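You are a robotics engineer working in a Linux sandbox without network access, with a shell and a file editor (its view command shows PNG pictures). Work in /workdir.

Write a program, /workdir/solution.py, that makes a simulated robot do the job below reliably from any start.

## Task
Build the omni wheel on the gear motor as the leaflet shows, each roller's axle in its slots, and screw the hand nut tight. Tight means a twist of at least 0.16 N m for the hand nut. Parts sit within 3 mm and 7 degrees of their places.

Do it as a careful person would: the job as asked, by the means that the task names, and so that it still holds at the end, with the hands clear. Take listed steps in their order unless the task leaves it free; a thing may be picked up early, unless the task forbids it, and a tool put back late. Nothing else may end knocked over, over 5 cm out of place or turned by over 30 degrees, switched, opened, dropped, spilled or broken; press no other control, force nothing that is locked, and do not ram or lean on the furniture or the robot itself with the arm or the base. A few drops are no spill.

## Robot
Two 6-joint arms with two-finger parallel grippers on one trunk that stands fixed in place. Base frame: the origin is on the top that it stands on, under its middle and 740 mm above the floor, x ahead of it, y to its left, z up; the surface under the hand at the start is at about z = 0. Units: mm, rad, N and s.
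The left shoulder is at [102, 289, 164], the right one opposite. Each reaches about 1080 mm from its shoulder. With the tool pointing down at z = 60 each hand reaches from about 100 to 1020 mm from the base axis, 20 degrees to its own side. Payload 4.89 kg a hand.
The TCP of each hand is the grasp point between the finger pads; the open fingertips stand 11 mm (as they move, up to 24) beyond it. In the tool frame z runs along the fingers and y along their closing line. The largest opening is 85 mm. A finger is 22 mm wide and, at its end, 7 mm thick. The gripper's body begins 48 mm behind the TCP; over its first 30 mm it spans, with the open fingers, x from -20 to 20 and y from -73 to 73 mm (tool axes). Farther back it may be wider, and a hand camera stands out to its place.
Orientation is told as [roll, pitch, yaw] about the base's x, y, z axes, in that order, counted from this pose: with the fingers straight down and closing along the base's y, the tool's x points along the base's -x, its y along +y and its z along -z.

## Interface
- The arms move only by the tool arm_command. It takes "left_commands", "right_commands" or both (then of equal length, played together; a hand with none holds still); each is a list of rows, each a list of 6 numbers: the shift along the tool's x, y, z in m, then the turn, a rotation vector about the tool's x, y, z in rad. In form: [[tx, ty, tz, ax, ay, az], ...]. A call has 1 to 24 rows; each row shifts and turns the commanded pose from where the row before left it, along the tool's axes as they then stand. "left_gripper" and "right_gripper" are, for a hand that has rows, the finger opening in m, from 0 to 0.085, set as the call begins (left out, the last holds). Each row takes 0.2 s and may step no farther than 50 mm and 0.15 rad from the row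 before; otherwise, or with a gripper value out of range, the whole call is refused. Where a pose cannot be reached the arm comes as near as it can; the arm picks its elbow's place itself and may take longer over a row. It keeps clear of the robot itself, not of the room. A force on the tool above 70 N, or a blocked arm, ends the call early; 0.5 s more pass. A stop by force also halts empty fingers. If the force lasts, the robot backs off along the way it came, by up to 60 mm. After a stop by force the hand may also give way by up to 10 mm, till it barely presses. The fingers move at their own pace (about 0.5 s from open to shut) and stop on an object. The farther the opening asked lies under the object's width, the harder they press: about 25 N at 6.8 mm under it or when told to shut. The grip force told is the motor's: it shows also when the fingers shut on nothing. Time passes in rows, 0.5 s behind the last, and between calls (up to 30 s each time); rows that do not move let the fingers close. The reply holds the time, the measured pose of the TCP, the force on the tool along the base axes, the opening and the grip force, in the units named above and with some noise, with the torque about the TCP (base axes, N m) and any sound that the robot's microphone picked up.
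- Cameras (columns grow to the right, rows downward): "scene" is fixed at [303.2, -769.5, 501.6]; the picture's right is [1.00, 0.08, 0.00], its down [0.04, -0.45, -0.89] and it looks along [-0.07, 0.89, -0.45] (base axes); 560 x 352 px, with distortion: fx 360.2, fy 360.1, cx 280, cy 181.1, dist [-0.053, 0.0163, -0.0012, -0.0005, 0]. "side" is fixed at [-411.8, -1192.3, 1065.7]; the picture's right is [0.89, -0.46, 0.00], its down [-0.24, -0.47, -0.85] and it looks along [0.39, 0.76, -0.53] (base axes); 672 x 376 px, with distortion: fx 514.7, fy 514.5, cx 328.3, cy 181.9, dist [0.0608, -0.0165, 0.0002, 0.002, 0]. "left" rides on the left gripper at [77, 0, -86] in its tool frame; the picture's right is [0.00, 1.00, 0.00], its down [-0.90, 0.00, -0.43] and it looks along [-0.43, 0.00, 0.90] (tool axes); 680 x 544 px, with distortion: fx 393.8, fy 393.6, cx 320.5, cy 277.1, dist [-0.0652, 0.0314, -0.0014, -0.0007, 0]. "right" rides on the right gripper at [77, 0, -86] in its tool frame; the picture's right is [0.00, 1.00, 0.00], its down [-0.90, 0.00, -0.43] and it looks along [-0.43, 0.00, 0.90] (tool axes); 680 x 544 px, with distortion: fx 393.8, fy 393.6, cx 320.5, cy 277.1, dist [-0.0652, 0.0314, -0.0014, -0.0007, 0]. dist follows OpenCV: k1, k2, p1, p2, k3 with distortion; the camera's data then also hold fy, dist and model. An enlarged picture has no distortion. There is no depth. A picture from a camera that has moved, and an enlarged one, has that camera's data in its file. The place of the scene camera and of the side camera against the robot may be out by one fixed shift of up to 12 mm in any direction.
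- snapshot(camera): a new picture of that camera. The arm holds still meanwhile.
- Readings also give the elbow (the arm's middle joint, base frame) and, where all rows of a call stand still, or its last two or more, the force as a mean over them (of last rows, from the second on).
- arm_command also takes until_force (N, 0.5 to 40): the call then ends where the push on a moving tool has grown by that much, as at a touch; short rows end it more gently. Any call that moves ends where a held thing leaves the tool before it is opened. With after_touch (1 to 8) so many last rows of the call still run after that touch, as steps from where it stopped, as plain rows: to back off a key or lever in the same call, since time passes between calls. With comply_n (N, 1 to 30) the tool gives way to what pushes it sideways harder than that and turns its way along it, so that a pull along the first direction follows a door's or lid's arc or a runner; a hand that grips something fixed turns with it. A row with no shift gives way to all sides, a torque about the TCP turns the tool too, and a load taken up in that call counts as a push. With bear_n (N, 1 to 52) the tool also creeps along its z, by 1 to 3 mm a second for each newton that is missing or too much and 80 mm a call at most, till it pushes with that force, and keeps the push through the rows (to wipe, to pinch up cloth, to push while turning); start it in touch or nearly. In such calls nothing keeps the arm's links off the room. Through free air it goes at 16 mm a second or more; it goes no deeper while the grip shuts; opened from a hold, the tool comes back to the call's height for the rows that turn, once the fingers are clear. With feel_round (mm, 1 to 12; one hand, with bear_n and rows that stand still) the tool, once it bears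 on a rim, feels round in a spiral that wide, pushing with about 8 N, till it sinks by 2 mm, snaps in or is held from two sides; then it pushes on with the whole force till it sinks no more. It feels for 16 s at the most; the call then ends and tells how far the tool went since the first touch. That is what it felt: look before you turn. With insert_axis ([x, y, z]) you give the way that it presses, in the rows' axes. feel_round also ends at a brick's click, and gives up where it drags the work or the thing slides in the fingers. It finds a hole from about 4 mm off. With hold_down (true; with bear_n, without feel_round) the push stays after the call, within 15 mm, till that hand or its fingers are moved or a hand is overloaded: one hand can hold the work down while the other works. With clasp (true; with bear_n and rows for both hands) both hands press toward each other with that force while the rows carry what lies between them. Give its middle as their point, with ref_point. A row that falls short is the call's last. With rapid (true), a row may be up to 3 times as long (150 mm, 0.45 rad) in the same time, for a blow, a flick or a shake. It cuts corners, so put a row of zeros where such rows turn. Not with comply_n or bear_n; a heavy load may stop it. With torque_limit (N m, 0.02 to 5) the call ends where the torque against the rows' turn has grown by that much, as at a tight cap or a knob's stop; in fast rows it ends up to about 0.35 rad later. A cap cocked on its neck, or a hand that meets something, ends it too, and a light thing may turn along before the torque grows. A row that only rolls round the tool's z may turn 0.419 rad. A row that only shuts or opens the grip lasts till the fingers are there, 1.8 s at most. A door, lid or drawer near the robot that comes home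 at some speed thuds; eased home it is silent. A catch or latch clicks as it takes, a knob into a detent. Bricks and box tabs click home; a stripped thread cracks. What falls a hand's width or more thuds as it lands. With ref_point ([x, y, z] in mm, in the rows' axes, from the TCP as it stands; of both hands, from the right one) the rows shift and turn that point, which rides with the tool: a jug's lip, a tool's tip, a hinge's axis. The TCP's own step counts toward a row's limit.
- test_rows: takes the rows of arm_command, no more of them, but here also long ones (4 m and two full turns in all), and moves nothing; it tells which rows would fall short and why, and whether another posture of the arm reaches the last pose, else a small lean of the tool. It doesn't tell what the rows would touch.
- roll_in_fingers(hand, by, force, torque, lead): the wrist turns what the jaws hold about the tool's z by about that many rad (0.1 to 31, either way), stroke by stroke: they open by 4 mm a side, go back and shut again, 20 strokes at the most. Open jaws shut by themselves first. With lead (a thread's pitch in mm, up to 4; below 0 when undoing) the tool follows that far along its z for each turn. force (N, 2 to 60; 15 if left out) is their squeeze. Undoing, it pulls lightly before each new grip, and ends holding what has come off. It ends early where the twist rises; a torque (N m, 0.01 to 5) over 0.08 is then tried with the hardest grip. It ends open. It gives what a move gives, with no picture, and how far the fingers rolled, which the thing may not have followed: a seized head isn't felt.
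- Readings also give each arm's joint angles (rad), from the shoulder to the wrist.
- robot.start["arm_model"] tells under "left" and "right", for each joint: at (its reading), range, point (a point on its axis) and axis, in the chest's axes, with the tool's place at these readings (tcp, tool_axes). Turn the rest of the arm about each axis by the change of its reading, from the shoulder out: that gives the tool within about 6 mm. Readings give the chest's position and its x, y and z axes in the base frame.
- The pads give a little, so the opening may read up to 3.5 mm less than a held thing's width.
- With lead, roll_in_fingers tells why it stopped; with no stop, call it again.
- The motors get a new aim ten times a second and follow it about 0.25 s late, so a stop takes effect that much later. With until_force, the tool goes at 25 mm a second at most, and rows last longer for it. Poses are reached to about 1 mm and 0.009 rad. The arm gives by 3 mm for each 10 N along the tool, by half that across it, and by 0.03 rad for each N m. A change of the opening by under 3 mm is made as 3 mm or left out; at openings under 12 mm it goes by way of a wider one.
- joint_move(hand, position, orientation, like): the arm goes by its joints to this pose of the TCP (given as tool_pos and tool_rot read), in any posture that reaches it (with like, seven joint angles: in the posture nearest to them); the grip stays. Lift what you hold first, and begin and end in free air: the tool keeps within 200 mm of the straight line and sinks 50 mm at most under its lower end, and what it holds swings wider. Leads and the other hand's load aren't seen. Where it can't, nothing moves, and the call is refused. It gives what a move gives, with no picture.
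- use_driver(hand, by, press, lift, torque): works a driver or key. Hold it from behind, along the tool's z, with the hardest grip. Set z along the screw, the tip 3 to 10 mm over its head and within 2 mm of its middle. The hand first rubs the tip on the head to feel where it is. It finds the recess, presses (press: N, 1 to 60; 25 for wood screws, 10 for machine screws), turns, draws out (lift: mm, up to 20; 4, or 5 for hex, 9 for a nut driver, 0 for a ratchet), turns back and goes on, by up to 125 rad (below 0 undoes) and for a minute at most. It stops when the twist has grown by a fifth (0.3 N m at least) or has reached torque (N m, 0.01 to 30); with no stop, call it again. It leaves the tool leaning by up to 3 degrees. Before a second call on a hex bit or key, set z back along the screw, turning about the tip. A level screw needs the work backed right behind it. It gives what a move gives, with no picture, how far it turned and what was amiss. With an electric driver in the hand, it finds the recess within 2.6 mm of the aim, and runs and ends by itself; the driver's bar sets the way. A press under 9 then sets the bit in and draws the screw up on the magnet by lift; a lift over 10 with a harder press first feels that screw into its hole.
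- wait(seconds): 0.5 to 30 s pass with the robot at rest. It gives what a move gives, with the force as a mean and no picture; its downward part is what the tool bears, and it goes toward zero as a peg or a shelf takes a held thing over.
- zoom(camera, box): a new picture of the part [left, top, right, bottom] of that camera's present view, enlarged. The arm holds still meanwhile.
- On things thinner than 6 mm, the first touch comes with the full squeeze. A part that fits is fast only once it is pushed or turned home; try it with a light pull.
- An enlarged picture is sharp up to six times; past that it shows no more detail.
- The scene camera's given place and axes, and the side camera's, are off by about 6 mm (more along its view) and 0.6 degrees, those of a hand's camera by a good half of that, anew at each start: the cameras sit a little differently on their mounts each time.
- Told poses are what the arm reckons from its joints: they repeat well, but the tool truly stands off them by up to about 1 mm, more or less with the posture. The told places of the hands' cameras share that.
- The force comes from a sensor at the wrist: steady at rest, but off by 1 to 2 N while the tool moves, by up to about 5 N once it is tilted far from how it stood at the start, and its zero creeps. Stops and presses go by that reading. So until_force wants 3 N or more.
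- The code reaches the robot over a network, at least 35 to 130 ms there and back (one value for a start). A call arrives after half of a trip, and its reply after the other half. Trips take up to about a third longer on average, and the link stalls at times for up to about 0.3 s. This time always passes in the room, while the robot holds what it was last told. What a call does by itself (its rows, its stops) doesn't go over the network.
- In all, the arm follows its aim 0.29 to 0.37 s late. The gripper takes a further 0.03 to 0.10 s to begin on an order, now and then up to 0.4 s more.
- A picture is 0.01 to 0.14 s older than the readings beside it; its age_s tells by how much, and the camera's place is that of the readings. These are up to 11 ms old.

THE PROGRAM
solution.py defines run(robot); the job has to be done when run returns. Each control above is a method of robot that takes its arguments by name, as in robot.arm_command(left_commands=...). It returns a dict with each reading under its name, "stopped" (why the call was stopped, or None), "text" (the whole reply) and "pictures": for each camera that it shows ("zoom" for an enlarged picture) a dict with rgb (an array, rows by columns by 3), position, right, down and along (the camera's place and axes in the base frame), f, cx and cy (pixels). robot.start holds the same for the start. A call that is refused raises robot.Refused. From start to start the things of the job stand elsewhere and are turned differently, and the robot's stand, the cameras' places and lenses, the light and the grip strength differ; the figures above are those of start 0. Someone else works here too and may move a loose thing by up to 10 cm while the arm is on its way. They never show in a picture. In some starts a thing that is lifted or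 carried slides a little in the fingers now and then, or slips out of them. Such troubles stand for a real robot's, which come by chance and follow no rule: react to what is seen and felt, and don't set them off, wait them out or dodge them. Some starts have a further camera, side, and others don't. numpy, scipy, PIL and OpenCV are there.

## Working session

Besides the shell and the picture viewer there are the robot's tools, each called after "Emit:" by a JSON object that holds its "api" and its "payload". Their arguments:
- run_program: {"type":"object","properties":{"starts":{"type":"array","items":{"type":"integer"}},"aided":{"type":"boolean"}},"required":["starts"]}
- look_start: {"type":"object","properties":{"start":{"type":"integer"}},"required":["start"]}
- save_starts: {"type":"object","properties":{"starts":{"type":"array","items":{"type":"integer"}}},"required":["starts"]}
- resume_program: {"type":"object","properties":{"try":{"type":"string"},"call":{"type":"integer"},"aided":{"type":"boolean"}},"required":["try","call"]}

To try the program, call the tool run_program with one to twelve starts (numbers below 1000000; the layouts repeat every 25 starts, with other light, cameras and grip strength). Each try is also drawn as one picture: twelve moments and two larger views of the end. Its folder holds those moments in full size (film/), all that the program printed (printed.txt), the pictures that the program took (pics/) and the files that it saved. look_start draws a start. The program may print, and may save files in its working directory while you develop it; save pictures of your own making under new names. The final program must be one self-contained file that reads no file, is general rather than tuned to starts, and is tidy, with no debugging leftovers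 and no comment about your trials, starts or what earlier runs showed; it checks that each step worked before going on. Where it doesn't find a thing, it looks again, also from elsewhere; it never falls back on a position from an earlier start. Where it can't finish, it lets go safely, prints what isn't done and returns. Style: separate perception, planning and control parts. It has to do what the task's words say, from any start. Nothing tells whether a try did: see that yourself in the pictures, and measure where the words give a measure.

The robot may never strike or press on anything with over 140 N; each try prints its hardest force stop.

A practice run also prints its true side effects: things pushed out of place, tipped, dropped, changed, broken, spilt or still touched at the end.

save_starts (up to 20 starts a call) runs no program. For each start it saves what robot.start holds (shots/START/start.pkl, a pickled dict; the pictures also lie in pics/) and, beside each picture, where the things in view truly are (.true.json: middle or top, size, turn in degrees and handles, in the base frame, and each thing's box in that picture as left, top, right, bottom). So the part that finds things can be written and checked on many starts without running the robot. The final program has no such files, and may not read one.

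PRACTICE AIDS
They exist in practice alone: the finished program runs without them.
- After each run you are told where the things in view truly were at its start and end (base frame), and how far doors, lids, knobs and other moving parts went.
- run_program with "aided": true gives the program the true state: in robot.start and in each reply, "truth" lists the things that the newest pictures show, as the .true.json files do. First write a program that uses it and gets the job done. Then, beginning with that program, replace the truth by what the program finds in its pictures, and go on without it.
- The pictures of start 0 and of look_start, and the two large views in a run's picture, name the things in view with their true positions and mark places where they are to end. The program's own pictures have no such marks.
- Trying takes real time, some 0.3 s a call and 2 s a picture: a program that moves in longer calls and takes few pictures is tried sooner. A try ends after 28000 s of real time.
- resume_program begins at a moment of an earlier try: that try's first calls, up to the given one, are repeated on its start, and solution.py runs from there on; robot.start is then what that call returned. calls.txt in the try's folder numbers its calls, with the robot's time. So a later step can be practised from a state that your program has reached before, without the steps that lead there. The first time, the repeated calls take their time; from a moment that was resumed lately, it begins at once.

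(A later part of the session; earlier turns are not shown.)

```bash
cd /workdir; cat src/a_head.py src/b_models.py src/b_z_dev.py
```

```text
"""Build the omni wheel on the gear motor and tighten its hand nut.

Lengths are in mm, angles in rad, forces in N. Poses are 4 x 4 matrices in the base frame.
The file has five parts: geometry, models of the parts, perception, planning and control;
the job at its end ties them together.
"""
import itertools
from dataclasses import dataclass
from functools import cached_property, lru_cache

import cv2
import numpy as np
from scipy.spatial import ConvexHull, KDTree
from scipy.spatial.transform import Rotation

# ======================================================================================
# Geometry
# ======================================================================================

FIFTH = 2 * np.pi / 5
X, Y, Z = np.eye(3)


def shift(x=0.0, y=0.0, z=0.0):
    pose = np.eye(4)
    pose[:3, 3] = x, y, z
    return pose


def turn(rotvec):
    pose = np.eye(4)
    pose[:3, :3] = cv2.Rodrigues(np.asarray(rotvec, float))[0]
    return pose


def nudge(step):
    """The pose made of a shift (first three numbers) and a rotation vector (last three)."""
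    return shift(*step[:3]) @ turn(step[3:6])


def inverse(pose):
    result = np.eye(4)
    result[:3, :3] = pose[:3, :3].T
    result[:3, 3] = -pose[:3, :3].T @ pose[:3, 3]
    return result


def apply(pose, points):
    return np.asarray(points, float) @ pose[:3, :3].T + pose[:3, 3]


def place_of(pose):
    return pose[:3, 3].copy()


def rotvec_of(pose):
    return Rotation.from_matrix(pose[:3, :3]).as_rotvec()


def yaw_of(pose):
    return float(np.arctan2(pose[1, 0], pose[0, 0]))


def tilt_of(pose):
    return float(np.arccos(np.clip(pose[2, 2], -1, 1)))


def wrap(angle, period=2 * np.pi):
    return (angle + period / 2) % period - period / 2


def unit(vectors):
    return vectors / np.maximum(np.linalg.norm(vectors, axis=-1, keepdims=True), 1e-9)


def level(place, yaw=0.0):
    """An upright pose at a place."""
    return shift(*place) @ turn(yaw * Z)


def gap_between(first, second):
    return float(np.linalg.norm(first[:3, 3] - second[:3, 3]))


def alike(first, second, distance, angle):
    step = inverse(first) @ second
    return np.linalg.norm(place_of(step)) < distance and np.linalg.norm(rotvec_of(step)) < angle


def ring(radius, z, count=48, phase=0.0):
    angles = phase + 2 * np.pi * np.arange(count) / count
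    return np.column_stack([radius * np.cos(angles), radius * np.sin(angles), np.full(count, float(z))])


def at_height(outline, z):
    outline = np.asarray(outline, float)[:, :2]
    return np.column_stack([outline, np.full(len(outline), float(z))])


def prism(outline, low, high):
    return np.vstack([at_height(outline, low), at_height(outline, high)])


def box(xs, ys, zs):
    return np.array(list(itertools.product(xs, ys, zs)), float)


def closed(points):
    return np.vstack([points, points[:1]])


def fivefold(pieces):
    return [apply(turn(k * FIFTH * Z), piece) for k in range(5) for piece in pieces]


def mirrored(points):
    return np.asarray(points, float) * [1, -1, 1]


def sample_line(line, spacing):
    """Evenly spaced points on a polyline, and its direction at each."""
    steps = np.diff(line, axis=0)
    ends = np.concatenate([[0], np.cumsum(np.linalg.norm(steps, axis=1))])
    count = max(1, round(ends[-1] / spacing))
    along = (np.arange(count) + 0.5) * ends[-1] / count
    index = np.minimum(np.searchsorted(ends, along, side="right") - 1, len(steps) - 1)
    directions = unit(steps[index])
    return line[index] + directions * (along - ends[index])[:, None], directions


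def planes_of(points):
    """The faces of the convex hull of points, as rows (nx, ny, nz, d) that are negative inside."""
    return np.unique(np.round(ConvexHull(points).equations, 5), axis=0)


class Shape:
    """A rigid thing: its sharp edges, its smooth convex bodies and the convex solids it fills."""

    def __init__(self, edges=(), smooth=(), solids=(), spacing=1.6):
        sampled = [sample_line(np.asarray(line, float), spacing) for line in edges]
        self.points = np.vstack([np.empty((0, 3))] + [s[0] for s in sampled])
        self.directions = np.vstack([np.empty((0, 3))] + [s[1] for s in sampled])
        self.smooth = list(smooth)
        self.corners = [np.asarray(solid, float) for solid in solids]
        self.solids = [planes_of(solid) for solid in self.corners]
        self.spacing = spacing
        everything = np.vstack([self.points] + self.smooth + self.corners)
        self.extent = box(*zip(everything.min(axis=0), everything.max(axis=0)))

    def outline_from(self, eye):
        """Points and directions of all edges and of the smooth bodies' contours as seen from eye."""
        points, directions = [self.points], [self.directions]
        for body in self.smooth:
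            rays = body - eye
            ahead = unit(rays.mean(axis=0))
            across = np.linalg.svd(ahead[None])[2][1:]
            flat = (rays @ across.T) / (rays @ ahead)[:, None]
            contour = body[ConvexHull(flat).vertices]
            more_points, more_directions = sample_line(closed(contour), self.spacing)
            points.append(more_points)
            directions.append(more_directions)
        return np.vstack(points), np.vstack(directions)

    def hides(self, eye, points, skin=0.3):
        """Which of the lines of sight from eye to points pass through the shape."""
        rays = points - eye
        hidden = np.zeros(len(points), bool)
        for planes in self.solids:
            outside = planes[:, :3] @ eye + planes[:, 3] + skin
            rate = rays @ planes[:, :3].T
            crossing = -outside / np.where(np.abs(rate) < 1e-9, 1e-9, rate)
            enters = np.where(rate < 0, crossing, 0).max(axis=1)
            leaves = np.where(rate >= 0, crossing, 1).min(axis=1)
            hidden |= enters < np.minimum(leaves, 1)
        return hidden

    def distance(self, points):
        """A lower bound on how far the nearest of points is from the shape; negative inside."""
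        return min((points @ planes[:, :3].T + planes[:, 3]).max(axis=1).min() for planes in self.solids)

    @cached_property
    def skin(self):
        """Points about 3 mm apart all over the surface of the solids."""
        points = []
        for corners in self.corners:
            for a, b, c in corners[ConvexHull(corners).simplices]:
                n = int(np.linalg.norm([b - a, c - a, c - b], axis=1).max() / 3) + 1
                i, j = np.triu_indices(n + 1)
                points.append(a + np.outer(i, b - a) / n + np.outer(n - j, c - a) / n)
        points = np.vstack(points)
        return points[np.unique(np.round(points / 2), axis=0, return_index=True)[1]]


# ======================================================================================
# Models of the parts and of the hand
# ======================================================================================

HUB_RADIUS, BORE_RADIUS, SPOKE_WIDTH = 24.0, 14.4, 13.0
SLOT_RADIUS, SLOT_DEPTH, AXLE_DEPTH = 60.2, 7.2, 4.5
ROLLER_RADIUS, PIN_RADIUS, CRADLE_HEIGHT = 14.1, 2.2, 20.0
FLANGE_TOP, SHAFT_TOP, STUD_TOP = 46.0, 97.0, 111.0
NUT_WIDTH, THREAD_PITCH, NUT_PLAY = 36.5, 1.25, 4.5


@dataclass(eq=False)
class Kind:
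    """What is known of a sort of thing beforehand."""

    name: str
    shape: Shape
    colour: str = ""
    outline: list = ()          # lines that show from above, all at the height `top`
    patches: np.ndarray = ()    # points within the outline that have the thing's colour
    top: float = 0.0
    period: float = FIFTH       # the turn about z after which it looks the same
    rest: float = 0.0           # the height of its origin where it usually lies
    spoke: float = 0.0          # a plate's upper spokes point this way from a corner of its bore
    handles: list = ()          # poses at which the fingers can take it, closing along y
    depth: float = 0.0          # how far the fingertips reach down past a handle
    width: float = SPOKE_WIDTH  # how wide it is between the fingers

    @property
    def radius(self):
        return float(np.linalg.norm(np.vstack(self.shape.corners)[:, :2], axis=1).max())


@dataclass(eq=False)
class Thing:
    kind: Kind
    pose: np.ndarray

    @property
    def place(self):
        return place_of(self.pose)


@dataclass(eq=False)
class Load:
    """A thing between the fingers: its kind, and the tool's pose in its frame."""

    kind: Kind
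    hold: np.ndarray

    def thing_at(self, tool):
        return Thing(self.kind, tool @ inverse(self.hold))


def clearance(shape, pose, things):
    """How near the shape at pose comes to any of the things; 10 mm stands for more."""
    corners = apply(pose, np.vstack(shape.corners))
    gap = 10.0
    for thing in things:
        other = thing.kind.shape
        local = apply(inverse(thing.pose), corners)
        if np.any(local.min(axis=0) > other.extent[-1] + gap) or np.any(local.max(axis=0) < other.extent[0] - gap):
            continue
        points = apply(inverse(pose) @ thing.pose, other.skin)
        points = points[np.all((points > shape.extent[0] - gap) & (points < shape.extent[-1] + gap), axis=1)]
        if len(points):
            gap = min(gap, shape.distance(points), other.distance(local))
    return gap


def without(things, *left_out):
    return [thing for thing in things if thing not in left_out]


def beside_gap(radius, side):
    """A point of a spoke's head, given along and across the middle line of the gap beside it."""
    return apply(turn(FIFTH / 2 * Z), [radius, -side, 0])[:2]


def spoke_model(low, high, slotted):
    """Edges, solids and the top outline of a spoke along x."""
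    root, neck, throat, shoulder = (23.0, 6.9), (54.15, 6.1), (56.15, 8.1), (56.15, 11.55)
    tip, rim, crown = beside_gap(66.6, 23.7), (72.8, 13.2), (73.2, 0.0)
    runs = [[root, neck], [throat, shoulder], [tip, rim], [rim, crown]]
    edges = [at_height(run, z) for run in runs for z in (low, high)] + [at_height([shoulder, tip], low)]

    def solid(half, top):
        return np.vstack([prism(half, low, top), mirrored(prism(half, low, top))])

    solids = [solid([root, (56.15, 6.1)], high)]
    if slotted:
        def slot(offset, side):
            return beside_gap(SLOT_RADIUS + offset, side)
        mouth = [slot(-4.87, 23.7), slot(-4.87, 32), slot(4.87, 32), slot(4.87, 23.7)]
        edges += [at_height(mouth[k:k + 2], high) for k in range(3)]
        edges += [at_height([slot(wall, 23.7), slot(wall, 32)], high - 1.35) for wall in (-3.47, 3.47)]
        edges += [at_height([slot(-3.47, 23.7), slot(3.47, 23.7)], high - SLOT_DEPTH)]
        solids += [solid([shoulder, tip, rim, crown], high - SLOT_DEPTH),
                   solid([(56.15, 6.1), slot(-4.87, 32), (73.2, 5)], high)]
    else:
        edges += [at_height([shoulder, tip], high)]
        solids += [solid([shoulder, tip, rim, crown], high)]
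    outline = at_height([root, neck, throat, shoulder, tip, rim, crown], high)
    return edges + [mirrored(edge) for edge in edges], solids, [outline, mirrored(outline)]


def plate_kind(colour, tiers, handle, depth):
    """A spoke plate from its tiers of spokes (turn, low, high, slotted). x points to a corner of the bore."""
    edges, solids = [], []
    for angle, low, high, slotted in tiers:
        more_edges, more_solids, outline = ([apply(turn(angle * Z), piece) for piece in pieces]
                                            for pieces in spoke_model(low, high, slotted))
        edges += more_edges
        solids += more_solids
    spoke, _, top, _ = tiers[-1]
    upper = [ring(HUB_RADIUS, top, 60, spoke)[3:10], ring(BORE_RADIUS, top, 5)[:2]]
    edges += upper + [ring(HUB_RADIUS, 0.5, 60, tiers[0][0])[3:10], ring(BORE_RADIUS, 0.5, 5)[:2]]
    solids += [prism(np.vstack([ring(BORE_RADIUS, 0, 5)[:2], ring(HUB_RADIUS, 0, 20)[:5]]), 0, top)]
    patches = np.vstack([ring(radius, top, 5, spoke) for radius in (20, 32, 44, 56, 66)])
    return Kind(f"{colour} plate", Shape(fivefold(edges), (), fivefold(solids)), colour,
                fivefold(outline + upper), patches, top, spoke=spoke,
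                handles=[turn(spoke * Z) @ shift(*handle)], depth=depth)


def roller_kind():
    """A barrel on an axle along x."""
    def barrel(around, stations):
        profile = [(x, ROLLER_RADIUS - 3.45 * (x / 22.2) ** 2) for x in np.linspace(-20, 20, stations)]
        profile += [(end * (20 + 2.2 * np.sin(a)), 9.05 + 2.2 * np.cos(a)) for a in (0.5, 1, 1.57) for end in (-1, 1)]
        return np.vstack([ring(radius, x, around) for x, radius in profile])[:, [2, 0, 1]]

    def axle(around):
        return prism(ring(PIN_RADIUS, 0, around), -30.15, 30.15)[:, [2, 0, 1]]

    flat = barrel(4, 7)[:, :2]
    outline = closed(at_height(flat[ConvexHull(flat).vertices], 0))
    shape = Shape((), [barrel(48, 13), axle(24)], [barrel(12, 5), axle(8)], spacing=1.0)
    return Kind("roller", shape, "orange", [outline], box((-16, -8, 0, 8, 16), (-7, 0, 7), [0]),
                period=np.pi, rest=CRADLE_HEIGHT, handles=[np.eye(4)], depth=8.0, width=2 * ROLLER_RADIUS)


def nut_kind():
    """A knob with five lobes, one along x, and a brass insert."""
    angles = np.linspace(0, 2 * np.pi, 101)
    lobes = (18.15 + 1.78 * np.cos(5 * angles))[:, None] * np.column_stack([np.cos(angles), np.sin(angles)])
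    upper = [at_height(lobes, 18.4), closed(ring(4.6, 18.6, 24)), closed(ring(5.87, 18.6, 24))]
    solids = fivefold([prism(np.vstack([lobes[95:100], lobes[:6], [(0, 0)]]), 6.1, 18.4)])
    solids += [prism(ring(16.4, 0, 15), 6.1, 18.4), prism(ring(9, 0, 10), 0, 6.1)]
    shape = Shape(upper + [at_height(lobes, 6.1)], (), solids, spacing=1.0)
    handles = [shift(1.5, 0, 12) @ turn(side * np.pi / 2 * Z) for side in (-1, 1)]
    return Kind("hand nut", shape, "black", upper[::2], ring(12, 18.4, 10), 18.4,
                handles=handles, depth=5.0, width=NUT_WIDTH)


def shaft_kind():
    """The motor's five-sided shaft, with a corner along x, and the threaded stud on it."""
    foot, head, crown = (closed(ring(r, z, 5)) for r, z in ((13.65, FLANGE_TOP), (13.65, 94), (11.25, SHAFT_TOP)))
    edges = [run[k:k + 2] for run in (foot, head, crown) for k in range(5)]
    edges += [np.array([foot[k], head[k]]) for k in range(5)]
    edges += [closed(ring(22.5, FLANGE_TOP)), closed(ring(3.0, STUD_TOP, 24))]
    solids = [prism(ring(22.5, 0, 16), 0, FLANGE_TOP), np.vstack([foot, head, crown]),
              np.vstack([prism(ring(4, 0, 12), SHAFT_TOP, STUD_TOP - 1), ring(3, STUD_TOP, 12)])]
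    return Kind("shaft", Shape(edges, (), solids, spacing=1.0))


def motor_kind():
    """The gear motor's housing on its base plate."""
    corners = closed(at_height([(43.5, 53.7), (-43.5, 53.7), (-43.5, -53.7), (43.5, -53.7)], 7.6))
    edges = [corners[k:k + 2] for k in range(4)]
    edges += [closed(ring(4.3, 10.3, 16) + screw) for screw in box((-35.1, 35.1), (-45.1, 45.1), [0])]
    solids = [box((-43.5, 43.5), (-53.7, 53.7), (0, 7.6)), box((-30, 30), (-30, 30), (0, 28)),
              prism(ring(25.5, 0, 16), 0, 36)]
    patches = np.vstack([box((-20, 0, 20), (-47, 47), [7.6]), box((-38, 38), (-25, 0, 25), [7.6])])
    return Kind("gear motor", Shape(edges, (), solids), "white", edges[:4], patches, 7.6, np.pi)


def holder_kind():
    """A tray along y whose two rails carry the rollers' axles."""
    rails = [box((side * 24, side * 36), (-125, 125), (0, 22)) for side in (-1, 1)]
    outline = [closed(rail[[1, 3, 7, 5]]) for rail in rails]
    edges = [line[k:k + 2] for line in outline for k in range(4)]
    shape = Shape(edges, (), rails + [box((-36, 36), (-125, 125), (0, 4))], spacing=3.0)
    patches = box((-30, 30), (-120, -90, -66, -38, -14, 14, 38, 66, 90, 120), [22])
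    return Kind("roller holder", shape, "black", outline, patches, 22, np.pi)


BLUE = plate_kind("blue", [(0, 0.5, 14, True)], (38.5, 0, 7), 4.5)
WHITE = plate_kind("white", [(0, 0.4, 9.1, False), (FIFTH / 2, 15.3, 29, True)], (38.5, 0, 22), 8.5)
GREEN = plate_kind("green", [(FIFTH / 2, 0.5, 9.8, False)], (35.8, 0, 5), 2.5)
ROLLER, NUT, SHAFT, MOTOR, HOLDER = roller_kind(), nut_kind(), shaft_kind(), motor_kind(), holder_kind()
PLATES = (BLUE, WHITE, GREEN)
KIT = {BLUE: 1, WHITE: 1, GREEN: 1, NUT: 1, ROLLER: 10, HOLDER: 2}


def finger_reach(width):
    """How far the fingertips stand beyond the TCP at an opening."""
    return np.sqrt(57.5 ** 2 - (width / 2 - 5.7) ** 2) - 33


@lru_cache(maxsize=None)
def hand_shape(width, fingers_only=False):
    """The gripper and its camera in the tool's frame, at an opening in whole mm."""
    def link(half_width, joints, radius):
        discs = np.vstack([ring(radius, 0, 8, np.pi / 8)[:, :2] + joint for joint in joints])
        return prism(discs, -half_width, half_width)[:, [2, 0, 1]]

    pad, tip = width / 2, finger_reach(width)
    swing = 0.8 * (1 - width / 85) - 0.117
    knuckle, heel = (pad + 7.5, tip - 44.5), (pad + 25.5, tip - 51)
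    crank = (30.6 + 31.7 * np.cos(swing), -83.5 + 31.7 * np.sin(swing))
    profile = [(pad, tip), (pad + 7.5, tip), (pad + 14, tip - 19), (pad + 15, tip - 38), (pad, tip - 38)]
    finger = [prism(profile, -11, 11)[:, [2, 0, 1]],
              link(13.5, [(pad + 8.5, tip - 36), knuckle, heel], 7),
              link(13.5, [heel, crank, (30.6, -83.5)], 7),
              link(19.5, [knuckle, (13.2, -77.5)], 7)]
    body = [box((-20, 20), (-38, 38), (-78, -58)), prism(ring(45, 0, 12), -190, -75),
            box((30, 100), (-24, 24), (-120, -88))]
    return Shape((), (), finger + [mirrored(solid) for solid in finger] + ([] if fingers_only else body))


import builtins, pickle, base64, time
RESUME = None
_log = []
def print(*a):
    line = ' '.join(map(str, a))
    if __name__ == 'lib':
        return builtins.print(line)
    if line.startswith(('Not done', 'Done', 'Looking again', 'While')):
        line = '[call %d] ' % DEV.calls + line
        builtins.print(line)
    with open('log.txt', 'a') as f: f.write(line + '\n')
class _Dev:
    verbose = False
    n = 0
    calls = 0
    def found(self, thing, score, support, share):
        if self.verbose: print('   cand', thing.kind.name, fmt(thing.pose), 'score %.2f sup %.2f col %.2f' % (score, support, share))
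    def notes(self, reply):
        t = ' / '.join(l for l in reply['text'].split('\n') if l.strip() and not l.startswith(('left_', 'right_', 'chest', 'time_s')) and 'joints allow a turn' not in l)
        return t.replace("the force on the tool changed by as much as was asked; the commanded pose now lies on the row's line, as far along as the tool got", 'TOUCH')[:400]
    def draw(self, picture, things, name):
        im = np.clip(picture.rgb, 0, 255).astype(np.uint8)[:, :, ::-1].copy()
        for t in things:
            m = EdgeMatch(picture, t.kind.shape, inverse(picture.pose) @ t.pose, 1, [o for o in things if o is not t])
            for u, v in m.origins: cv2.circle(im, (int(u * 16), int(v * 16)), 10, (0, 255, 255), -1, cv2.LINE_AA, 4)
        cv2.imwrite(name if name.endswith('.png') else 'dbg_%03d_%s.jpg' % (self.calls, name), im)
        return im
    def wrap(self, robot):
        dev = self
        class Wrapped:
            def __getattr__(self, name):
                value = getattr(robot, name)
                if name in ('start', 'Refused'): return value
                def counted(**k):
                    dev.calls += 1
                    return dev.hook(robot, name, value, k)
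                return counted
        if RESUME:
            for side in ('left', 'right'): robot.start['pictures'][side] = robot.snapshot(camera=side)['pictures'][side]
            self.calls += 2
        return Wrapped()
    def hook(self, robot, name, function, k):
        return function(**k)
    def checkpoint(self, job):
        c = job.cell
        pack = lambda ts: [(t.kind.name, t.pose) for t in ts]
        state = dict(calls=self.calls, wheel=pack(c.wheel), loose=pack(c.loose), arm=c.arm.side,
                     arms={a.side: (a.correction, a.offset, a.aim) for a in (c.left, c.right)})
        print('== step', len(c.built), 'call', self.calls, 't', c.arm.reply['time_s'])
        self.states = getattr(self, 'states', {}); self.states[self.calls] = state
        pickle.dump(self.states, open('states.pkl', 'wb'))
    def restore(self, job, robot):
        self.job = job
        if not RESUME: return
        state = pickle.loads(base64.b64decode(RESUME)); c = job.cell
        kinds = {k.name: k for k in (*KIT, MOTOR, SHAFT)}
        unpack = lambda ts: [Thing(kinds[n], p) for n, p in ts]
        c.motor, c.shaft, *c.built = unpack(state['wheel']); c.loose = unpack(state['loose']); c.arm = getattr(c, state['arm'])
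        for a in (c.left, c.right):
            a.correction, offset, aim = state['arms'][a.side]; a.take_offset(offset); a.aim = aim
        self.calls += state['calls']
        real = job.take_stock
        def once(): job.take_stock = real
        job.take_stock = once
def fmt(pose):
    return '(%.1f %.1f %.1f | %.1f %.1f %.1f)' % (*pose[:3, 3], *np.degrees(Rotation.from_matrix(pose[:3, :3]).as_euler('xyz')))
def tfmt(pose):
    return fmt(pose @ np.diag([-1., 1, -1, 1]))
DEV = _Dev()
```

```bash
cd /workdir; cat src/d_plan.py
```

```text
# ======================================================================================
# Planning
# ======================================================================================

TOOL_DOWN = np.diag([-1.0, 1.0, -1.0, 1.0])
WRIST_HEIGHT, WRIST_OFFSET, WRIST_RANGE = 242.0, 127.0, (225.0, 875.0)
TRAVEL_HEIGHT, STAND_OFF = 175.0, 85.0
FINGER_GAP = 4.0


@dataclass(eq=False)
class Grasp:
    """A way to take a thing: one of the turns that leave it looking the same, and the tool's pose after that."""

    thing: Thing
    like: np.ndarray
    hold: np.ndarray

    @property
    def tool(self):
        return self.thing.pose @ self.like @ self.hold


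def hand_clearance(tool, kind, things):
    """The room that the hand has at a tool pose, holding a kind of thing or opened round it, and on its way there."""
    near = [thing for thing in things if gap_between(thing.pose, tool) < 300]
    opened = kind.width + 2 * FINGER_GAP
    stations = [(kind.width, tool)] + [(opened, tool @ shift(z=-back)) for back in (0, 12, 25, 45, STAND_OFF)]
    gap = 10.0
    for width, pose in stations + [(opened, shift(z=30) @ stations[-1][1])]:
        hand = hand_shape(round(width))
        gap = min(gap, apply(pose, np.vstack(hand.corners))[:, 2].min() + 1, clearance(hand, pose, near))
        if gap < -1:
            break
    return gap


def like_poses(kind):
    """The turns that leave a kind of thing looking the same, each with the lean that it gives the hand."""
    if kind is not ROLLER:
        return [(turn(k * FIFTH * Z), 0.0) for k in range(5)]
    return [(turn(flip * Z) @ turn(roll * X), abs(roll))
            for flip in (0, np.pi) for roll in np.linspace(-0.48, 0.48, 9)]


def holds(kind):
    """The leans at which the fingers can take a kind of thing, each with its tool poses from deep to shallow."""
    back = finger_reach(kind.width) - kind.depth
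    return [(abs(pitch), [handle @ turn(pitch * Y) @ shift(z=back + less) @ TOOL_DOWN for less in (0, 2, 3.5)])
            for handle in kind.handles for pitch in np.linspace(-0.8, 0.8, 9)]


class Reach:
    """Where one arm stands, and the routes on which its joints stay within their ranges."""

    def __init__(self, foot, outward):
        self.foot, self.outward = np.array(foot[:2], float), outward

    def coordinates(self, tool):
        """The wrist's bearing and distance from the arm's foot, the tool's height, its yaw and its lean."""
        upright = tool @ TOOL_DOWN
        axis = upright[:3, 2]
        lean = unit(np.cross(Z, axis)) * tilt_of(upright)
        offset = (place_of(tool) + WRIST_HEIGHT * axis)[:2] - self.foot
        bearing, distance = np.arctan2(offset[1], offset[0]), np.linalg.norm(offset)
        heading = self.heading(bearing, distance)
        yaw = heading + wrap(yaw_of(turn(-lean) @ upright) - heading)
        return np.array([bearing, distance, tool[2, 3], yaw, *lean[:2]])

    def heading(self, bearing, distance):
        return bearing + self.outward * np.arcsin(min(WRIST_OFFSET / distance, 1))

    def twist(self, tool):
        """How far the last joint is turned from its middle."""
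        bearing, distance, _, yaw, _, _ = self.coordinates(tool)
        return yaw - self.heading(bearing, distance)

    def tool_at(self, bearing, distance, height, yaw, lean_x=0.0, lean_y=0.0):
        upright = turn((lean_x, lean_y, 0)) @ turn(yaw * Z)
        wrist = self.foot + distance * np.array([np.cos(bearing), np.sin(bearing)])
        return shift(*(wrist - WRIST_HEIGHT * upright[:2, 2]), height) @ upright @ TOOL_DOWN

    def route(self, start, goal):
        """Up, round the arm's foot at a safe height, and down to goal."""
        first, last = self.coordinates(start), self.coordinates(goal)
        if gap_between(start, goal) < 12 and np.abs(first - last)[3:].max() < 0.15:
            return [goal]
        first[2], last[2] = max(first[2], TRAVEL_HEIGHT), max(last[2], TRAVEL_HEIGHT)
        legs = int(np.clip(np.abs(last - first)[[0, 3]].max() / 0.3, 2, 16))
        return [self.tool_at(*point) for point in np.linspace(first, last, legs + 1)] + [goal]

    def parking(self, far):
        """A pose where the arm is out of the other's way: ahead of its foot, or far, behind the robot."""
        bearing, distance = (self.outward * 2.52, 450) if far else (0, 360)
        return self.tool_at(bearing, distance, 420, self.heading(bearing, distance))

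    def effort(self, start, goal):
        """The cost of turning the hand from start to goal, and of ending near a limit of the joints."""
        twist, distance = self.twist(goal), self.coordinates(goal)[1]
        cramped = 10 * max(abs(twist) - 2.85, 0) + 0.05 * abs(distance - np.clip(distance, *WRIST_RANGE))
        return 0.01 * abs(twist - self.twist(start)) + 0.015 * abs(twist) + cramped


def attitudes(thing, reach, start):
    """The ways an arm may face a thing to take it, the easiest first: (cost, like-looking turn, holds)."""
    options = []
    for (like, _), (pitch, depths) in itertools.product(like_poses(thing.kind), holds(thing.kind)):
        tool = thing.pose @ like @ depths[0]
        options.append((tilt_of(tool @ TOOL_DOWN) + pitch + reach.effort(start, tool), like, depths))
    return sorted(options, key=lambda option: option[0])


def grasps(thing, obstacles, reach, start, limit, margin):
    """Grasps of a thing that cost less than limit and leave the hand a margin of room, the easiest first."""
    for cost, like, depths in attitudes(thing, reach, start):
        if cost > limit:
            return
        for hold in depths:
            if hand_clearance(thing.pose @ like @ hold, thing.kind, obstacles) >= margin:
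                yield Grasp(thing, like, hold)
                break


def settings(load, seat, obstacles, reach, start):
    """The like-looking turns of a seat at which the hand can set its load there, the roomiest first."""
    options = []
    for like, _ in like_poses(load.kind):
        tool = seat @ like @ load.hold
        room = hand_clearance(tool, load.kind, obstacles)
        if room > -0.5:
            options.append((tilt_of(tool @ TOOL_DOWN) + reach.effort(start, tool) + 0.2 * max(5 - room, 0), like))
    return [like for _, like in sorted(options, key=lambda option: option[0])]


def screwing_start(load, seat, reach):
    """The like-looking turn of the nut's seat that leaves the last joint the longest clockwise stroke."""
    options = [(reach.twist(seat @ like @ load.hold), like) for like, _ in like_poses(NUT)]
    return max((option for option in options if option[0] < 2.8), key=lambda option: option[0])[1]


def rise(tool, start=(0, 0, 0)):
    """Shifts that lift a load: straight up at first, then back along the tool, then up again."""
    first = np.add(start, 18 * Z)
    return [first, first - 60 * tool[:3, 2], first - 60 * tool[:3, 2] + 35 * Z]


def way_out(thing, tool, obstacles):
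    """Shifts that take a thing from where it lies into free air, sideways first if something hangs over it."""
    def room(*corners):
        steps = sample_line(np.array(corners), 7)[0]
        return min(clearance(thing.kind.shape, shift(*step) @ thing.pose, apart) for step in [corners[0], *steps])

    apart = [other for other in obstacles if clearance(thing.kind.shape, thing.pose, [other]) > 0]
    raised = 4 * Z
    asides = [raised] + [raised + aside for distance in (8, 16, 28, 45) for aside in ring(distance, 0, 12)]
    for margin, aside, lean in itertools.product((4, 1.5), asides, (tool, TOOL_DOWN)):
        if (room(aside + 12 * Z, *rise(lean, aside)) >= margin
                and room(raised, aside + 0.1 * Z) >= min(margin, room(raised, raised + 0.1 * Z)) - 0.5):
            return [raised, aside, *rise(lean, aside)]
    return [raised, *rise(TOOL_DOWN)]


def in_row(roller, other):
    """Whether another roller or a holder lies in the same row as a roller."""
    along, across, _ = apply(inverse(roller.pose), other.place)
    return abs(along) < 10 and abs(across) < (220 if other.kind is ROLLER else 115)


def holder_pull(roller, loose, feet):
    """How to draw a holder along by one of its rollers if the next lies too near an arm's foot, or None."""
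    for other, foot in itertools.product(loose, feet):
        if other.kind is ROLLER and in_row(roller, other) and gap_between(roller.pose, other.pose) < 60:
            way = roller.pose[:3, 1] * [1, 1, 0]
            way *= np.sign(way @ (roller.place - other.place))
            outward = other.place[:2] - foot
            if np.linalg.norm(outward) < 134 and unit(outward) @ way[:2] > 0.6:
                return way * min(150 - np.linalg.norm(outward), 35)
    return None


def free_spots(kind, obstacles, motor):
    """Level poses on the bare bench with room for a thing of a kind and the hand, the best first."""
    spots = box(np.arange(240, 480 - kind.radius, 15), np.arange(-320, 480, 15), [0])
    taken = np.vstack([apply(thing.pose, thing.kind.shape.skin[::5]) for thing in obstacles])
    room = KDTree(taken[:, :2]).query(spots[:, :2])[0] - kind.radius
    order = np.argsort(0.03 * np.linalg.norm(spots - motor.place, axis=1) - np.minimum(room, 70))
    height = -kind.shape.extent[0, 2]
    return [level(spot + height * Z) for spot in spots[order[:20]]]


def roller_seats(plate):
    """The poses of the five rollers on a plate, in an order that keeps it balanced."""
    slot = shift(SLOT_RADIUS, 0, plate.kind.top - AXLE_DEPTH) @ turn(np.pi / 2 * Z)
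    return [plate.pose @ turn((plate.kind.spoke + (k + 0.5) * FIFTH) * Z) @ slot for k in (0, 2, 4, 1, 3)]


def plate_seat(shaft, below):
    """The pose of a plate on the shaft, on top of the plates below and turned like them within its play."""
    yaw = yaw_of(shaft.pose)
    if below:
        yaw += np.clip(wrap(yaw_of(below[-1].pose) - yaw, FIFTH), -0.045, 0.045)
    nominal = FLANGE_TOP + sum(plate.kind.top for plate in below)
    height = (nominal + below[-1].place[2] + below[-1].kind.top) / 2 if below else nominal
    return level((*shaft.place[:2], height), yaw)


def next_step(shaft, built):
    """The kind of part that the leaflet adds next to the things built so far, and its seat."""
    plates = [thing for thing in built if thing.kind in PLATES]
    if len(plates) == len(PLATES):
        return NUT, level((*shaft.place[:2], STUD_TOP - NUT_PLAY))
    for seat in roller_seats(plates[-1]) if plates else ():
        if all(gap_between(seat, thing.pose) > 10 for thing in built):
            return ROLLER, seat
    return PLATES[len(plates)], plate_seat(shaft, plates)
```

```bash
cd /workdir; cat src/e_control.py
```

```text
# ======================================================================================
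# Control
# ======================================================================================

GIVE_ALONG, GIVE_ACROSS = 0.3, 0.15  # mm for each N on the tool
NUT_TORQUE = 0.3                     # N m


class Trouble(Exception):
    """A step went wrong in a way that looking again and trying again may mend."""


class Arm:
    """One arm with its gripper and its camera."""

    def __init__(self, robot, side):
        self.robot, self.side = robot, side
        self.reach = Reach(robot.start["arm_model"][side]["point"][0], 1 if side == "left" else -1)
        self.offset = np.zeros(3)
        self.note(robot.start)
        self.aim = self.pose
        self.lens = Picture(robot.start["pictures"][side])
        self.mount = inverse(self.pose) @ self.lens.told
        self.correction = None
        self.load = None

    def note(self, reply):
        """Take in the readings of a reply, and return why its call was stopped, if it was."""
        self.pose = shift(*self.offset + reply[f"{self.side}_tool_pos"])
        self.pose[:3, :3] = Rotation.from_euler("xyz", reply[f"{self.side}_tool_rot"]).as_matrix() @ TOOL_DOWN[:3, :3]
        self.force = np.array(reply[f"{self.side}_wrist_force"], float)
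        self.width = reply[f"{self.side}_grip_width"]
        self.torque, self.reply = reply[f"{self.side}_torque"], reply  #DEV
        if DEV.notes(reply): print("   note:", reply["time_s"], DEV.notes(reply), "| at", tfmt(self.pose), self.force, self.torque, self.width)  #DEV
        return reply.get("stopped")

    def call(self, control, **arguments):
        try:
            return getattr(self.robot, control)(**arguments)
        except self.robot.Refused as refusal:
            raise Trouble(f"{control} was refused ({refusal})") from refusal

    def rows(self, poses):
        steps = [inverse(before) @ after for before, after in zip([self.aim] + poses, poses)]
        return {f"{self.side}_commands": [[*map(float, place_of(s) / 1000), *map(float, rotvec_of(s))] for s in steps]}

    def can_follow(self, poses):
        try:
            return "fall short" not in self.call("test_rows", **self.rows(poses))["text"]
        except Trouble:
            return False

    def play(self, poses, opening=None, **options):
        """Send one row for each pose. Returns why the robot stopped early, or None."""
        if opening is not None:
            options[f"{self.side}_gripper"] = float(np.clip(opening, 0, 85)) / 1000
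        for first in range(0, len(poses), 24):
            batch, start = poses[first:first + 24], self.aim
            stopped = self.note(self.call("arm_command", **self.rows(batch), **options))
            self.aim = batch[-1]
            if stopped:
                way = unit(place_of(self.aim) - place_of(start))
                on_line = shift(*way * (way @ (place_of(self.pose) - place_of(self.aim)))) @ self.aim
                self.aim = on_line if self.is_at(on_line, 1.5) else self.pose
                return stopped
        return None

    def straight(self, waypoints, stride=45.0):
        """Poses no more than a row apart on straight legs through the waypoints."""
        poses = []
        for start, end in zip([self.aim] + waypoints, waypoints):
            step = inverse(start) @ end
            way = np.concatenate([place_of(step), rotvec_of(step)])
            count = int(np.ceil(max(np.linalg.norm(way[:3]) / stride, np.linalg.norm(way[3:]) / 0.14) - 1e-6))
            poses += [start @ nudge(way * (k + 1) / count) for k in range(count)]
        return poses or waypoints[-1:]

    def is_at(self, goal, slack=1):
        return alike(goal, self.pose, 1.3 * slack, 0.013 * slack)

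    def grips(self, kind):
        return abs(self.width - kind.width) < 4

    def check_load(self):
        if self.load and not self.grips(self.load.kind):
            raise Trouble(f"the {self.load.kind.name} slipped out of the fingers")

    def move(self, *waypoints, stride=45.0, opening=None):
        """Go through free air and come to rest at the last waypoint."""
        goal = waypoints[-1]
        stopped = self.play(self.straight(list(waypoints), stride) + [goal], opening)
        if not stopped and not self.is_at(goal, 1.5):
            print("   off aim", tfmt(goal), "at", tfmt(self.pose), self.force)  #DEV
            self.aim = self.pose
            if self.is_at(goal, 8):
                stopped = self.play(self.straight([goal]) + [goal])
        self.check_load()
        if stopped or not self.is_at(goal, 4):
            self.aim = self.pose
            raise Trouble(f"the {self.side} arm didn't get where it was sent ({stopped or 'out of reach'})")
        miss = inverse(self.aim) @ self.pose
        self.aim = self.aim @ nudge(0.3 * np.concatenate([place_of(miss), rotvec_of(miss)]))

    def travel(self, goal, opening=None, stride=45.0):
        self.move(*self.reach.route(self.aim, goal), opening=opening, stride=stride)

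    def feel(self, goal, force, stride):
        """Go straight and slowly to goal, and stop at a touch. Returns how far short of goal the tool stands."""
        way = unit(place_of(goal) - place_of(self.aim))
        stopped = self.play(self.straight([goal], stride) + [goal], until_force=force)
        self.check_load()
        if stopped and "as much as was asked" not in stopped:
            raise Trouble(f"the {self.side} arm was stopped ({stopped})")
        if not stopped and not self.is_at(goal, 2.5):
            self.aim = self.pose
        return float(way @ (place_of(goal) - place_of(self.pose)))

    def yielding(self):
        """The level shift by which the tool would give way to what pushes it sideways."""
        return shift(*np.clip(GIVE_ACROSS * self.force[:2], -1.5, 1.5))

    def grip(self, opening):
        self.play([self.aim] * 3, opening)
        print("   grip", opening, "->", self.width, self.reply[self.side + "_grasp_force"], self.force)  #DEV

    def open_for(self, kind):
        opening = kind.width + 2 * FINGER_GAP
        if abs(self.width - opening) > 1.5:
            self.grip(opening)

    def let_go(self):
        """Open the fingers a little and draw them back out."""
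        self.load = None
        self.grip(self.width + 2 * FINGER_GAP - 1.5)
        self.back_out()

    def back_out(self):
        self.move(self.aim @ shift(z=-20), stride=10)
        self.move(self.aim @ shift(z=20 - STAND_OFF))

    def press_and_turn(self, angle):
        """Turn the load clockwise about its axis, or back, with a light push and without pushing it sideways."""
        for _ in range(3):
            axis = self.load.thing_at(self.aim).pose
            poses = [axis @ turn(-part * Z) @ self.load.hold for part in np.linspace(0, angle / 3, 16)[1:]]
            stopped = self.play(poses + poses[-1:] * 2, bear_n=4, torque_limit=NUT_TORQUE)
            self.aim = shift(z=self.pose[2, 3] - self.aim[2, 3] - GIVE_ALONG * 3) @ self.aim
            print("   turned", tfmt(self.pose), self.force, self.torque)  #DEV
            self.check_load()
            if stopped:
                return
            self.play([self.yielding() @ self.aim] * 2)

    def load_is_fast(self):
        """Whether the load withstands a light pull upward."""
        rest, height = self.aim, self.pose[2, 3]
        self.play([shift(z=rise) @ rest for rise in (1, 2, 3, 4, 4, 4)])
        risen = self.pose[2, 3] - height
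        print("   pulled", risen, self.force)  #DEV
        self.play([shift(z=rise) @ rest for rise in (2, 1, 1)])
        self.check_load()
        return risen < 1.5

    def screw(self, way=1):
        """Roll the nut in the fingers, down (way 1) or off (-1). Returns whether the twist rose to NUT_TORQUE."""
        self.load = None
        stopped = self.note(self.call("roll_in_fingers", hand=self.side, by=25 * way, force=25,
                                      torque=NUT_TORQUE * (1 if way > 0 else 2), lead=THREAD_PITCH * way))
        self.aim = self.pose
        return bool(stopped) and "torque asked for" in stopped

    def take_offset(self, offset):
        """Count this arm's readings as shifted by offset from now on."""
        self.offset = self.offset + offset
        self.pose, self.aim = shift(*offset) @ self.pose, shift(*offset) @ self.aim

    def look(self, *things):
        """A picture from the hand's camera, enlarged round the things if there are any."""
        part = None
        if things:
            corners = np.vstack([apply(thing.pose, thing.kind.shape.skin[::7]) for thing in things])
            local = apply(inverse(self.pose @ self.mount), corners)
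            pixels = self.lens.pixels(local)
            low, high = pixels.min(axis=0), pixels.max(axis=0)
            half = self.lens.size * max((high - low + 28 * self.lens.focal / local[:, 2].mean()) / self.lens.size) / 2
            if half[0] < 0.4 * self.lens.size[0]:
                middle = np.clip((low + high) / 2, half, self.lens.size - half)
                part = [int(value) for value in (*(middle - half), *(middle + half))]
        reply = self.call("zoom", camera=self.side, box=part) if part else self.call("snapshot", camera=self.side)
        picture = Picture(reply["pictures"]["zoom" if part else self.side], self.correction, self.offset)
        picture.screens = [(hand_shape(round(self.width), True), self.pose)]
        return picture

    def view(self, target, distance, twist, pitch):
        """Go, with open fingers, to where target shows in the clear part of the picture."""
        heading = self.reach.heading(*self.reach.coordinates(level(target) @ TOOL_DOWN)[:2])
        attitude = turn((heading - self.reach.outward * twist) * Z) @ turn(pitch * Y) @ TOOL_DOWN
        ahead = apply(attitude @ self.mount, distance * unit(np.array([0, -0.2, 1])))
        self.travel(shift(*target - ahead) @ attitude, 85)
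```

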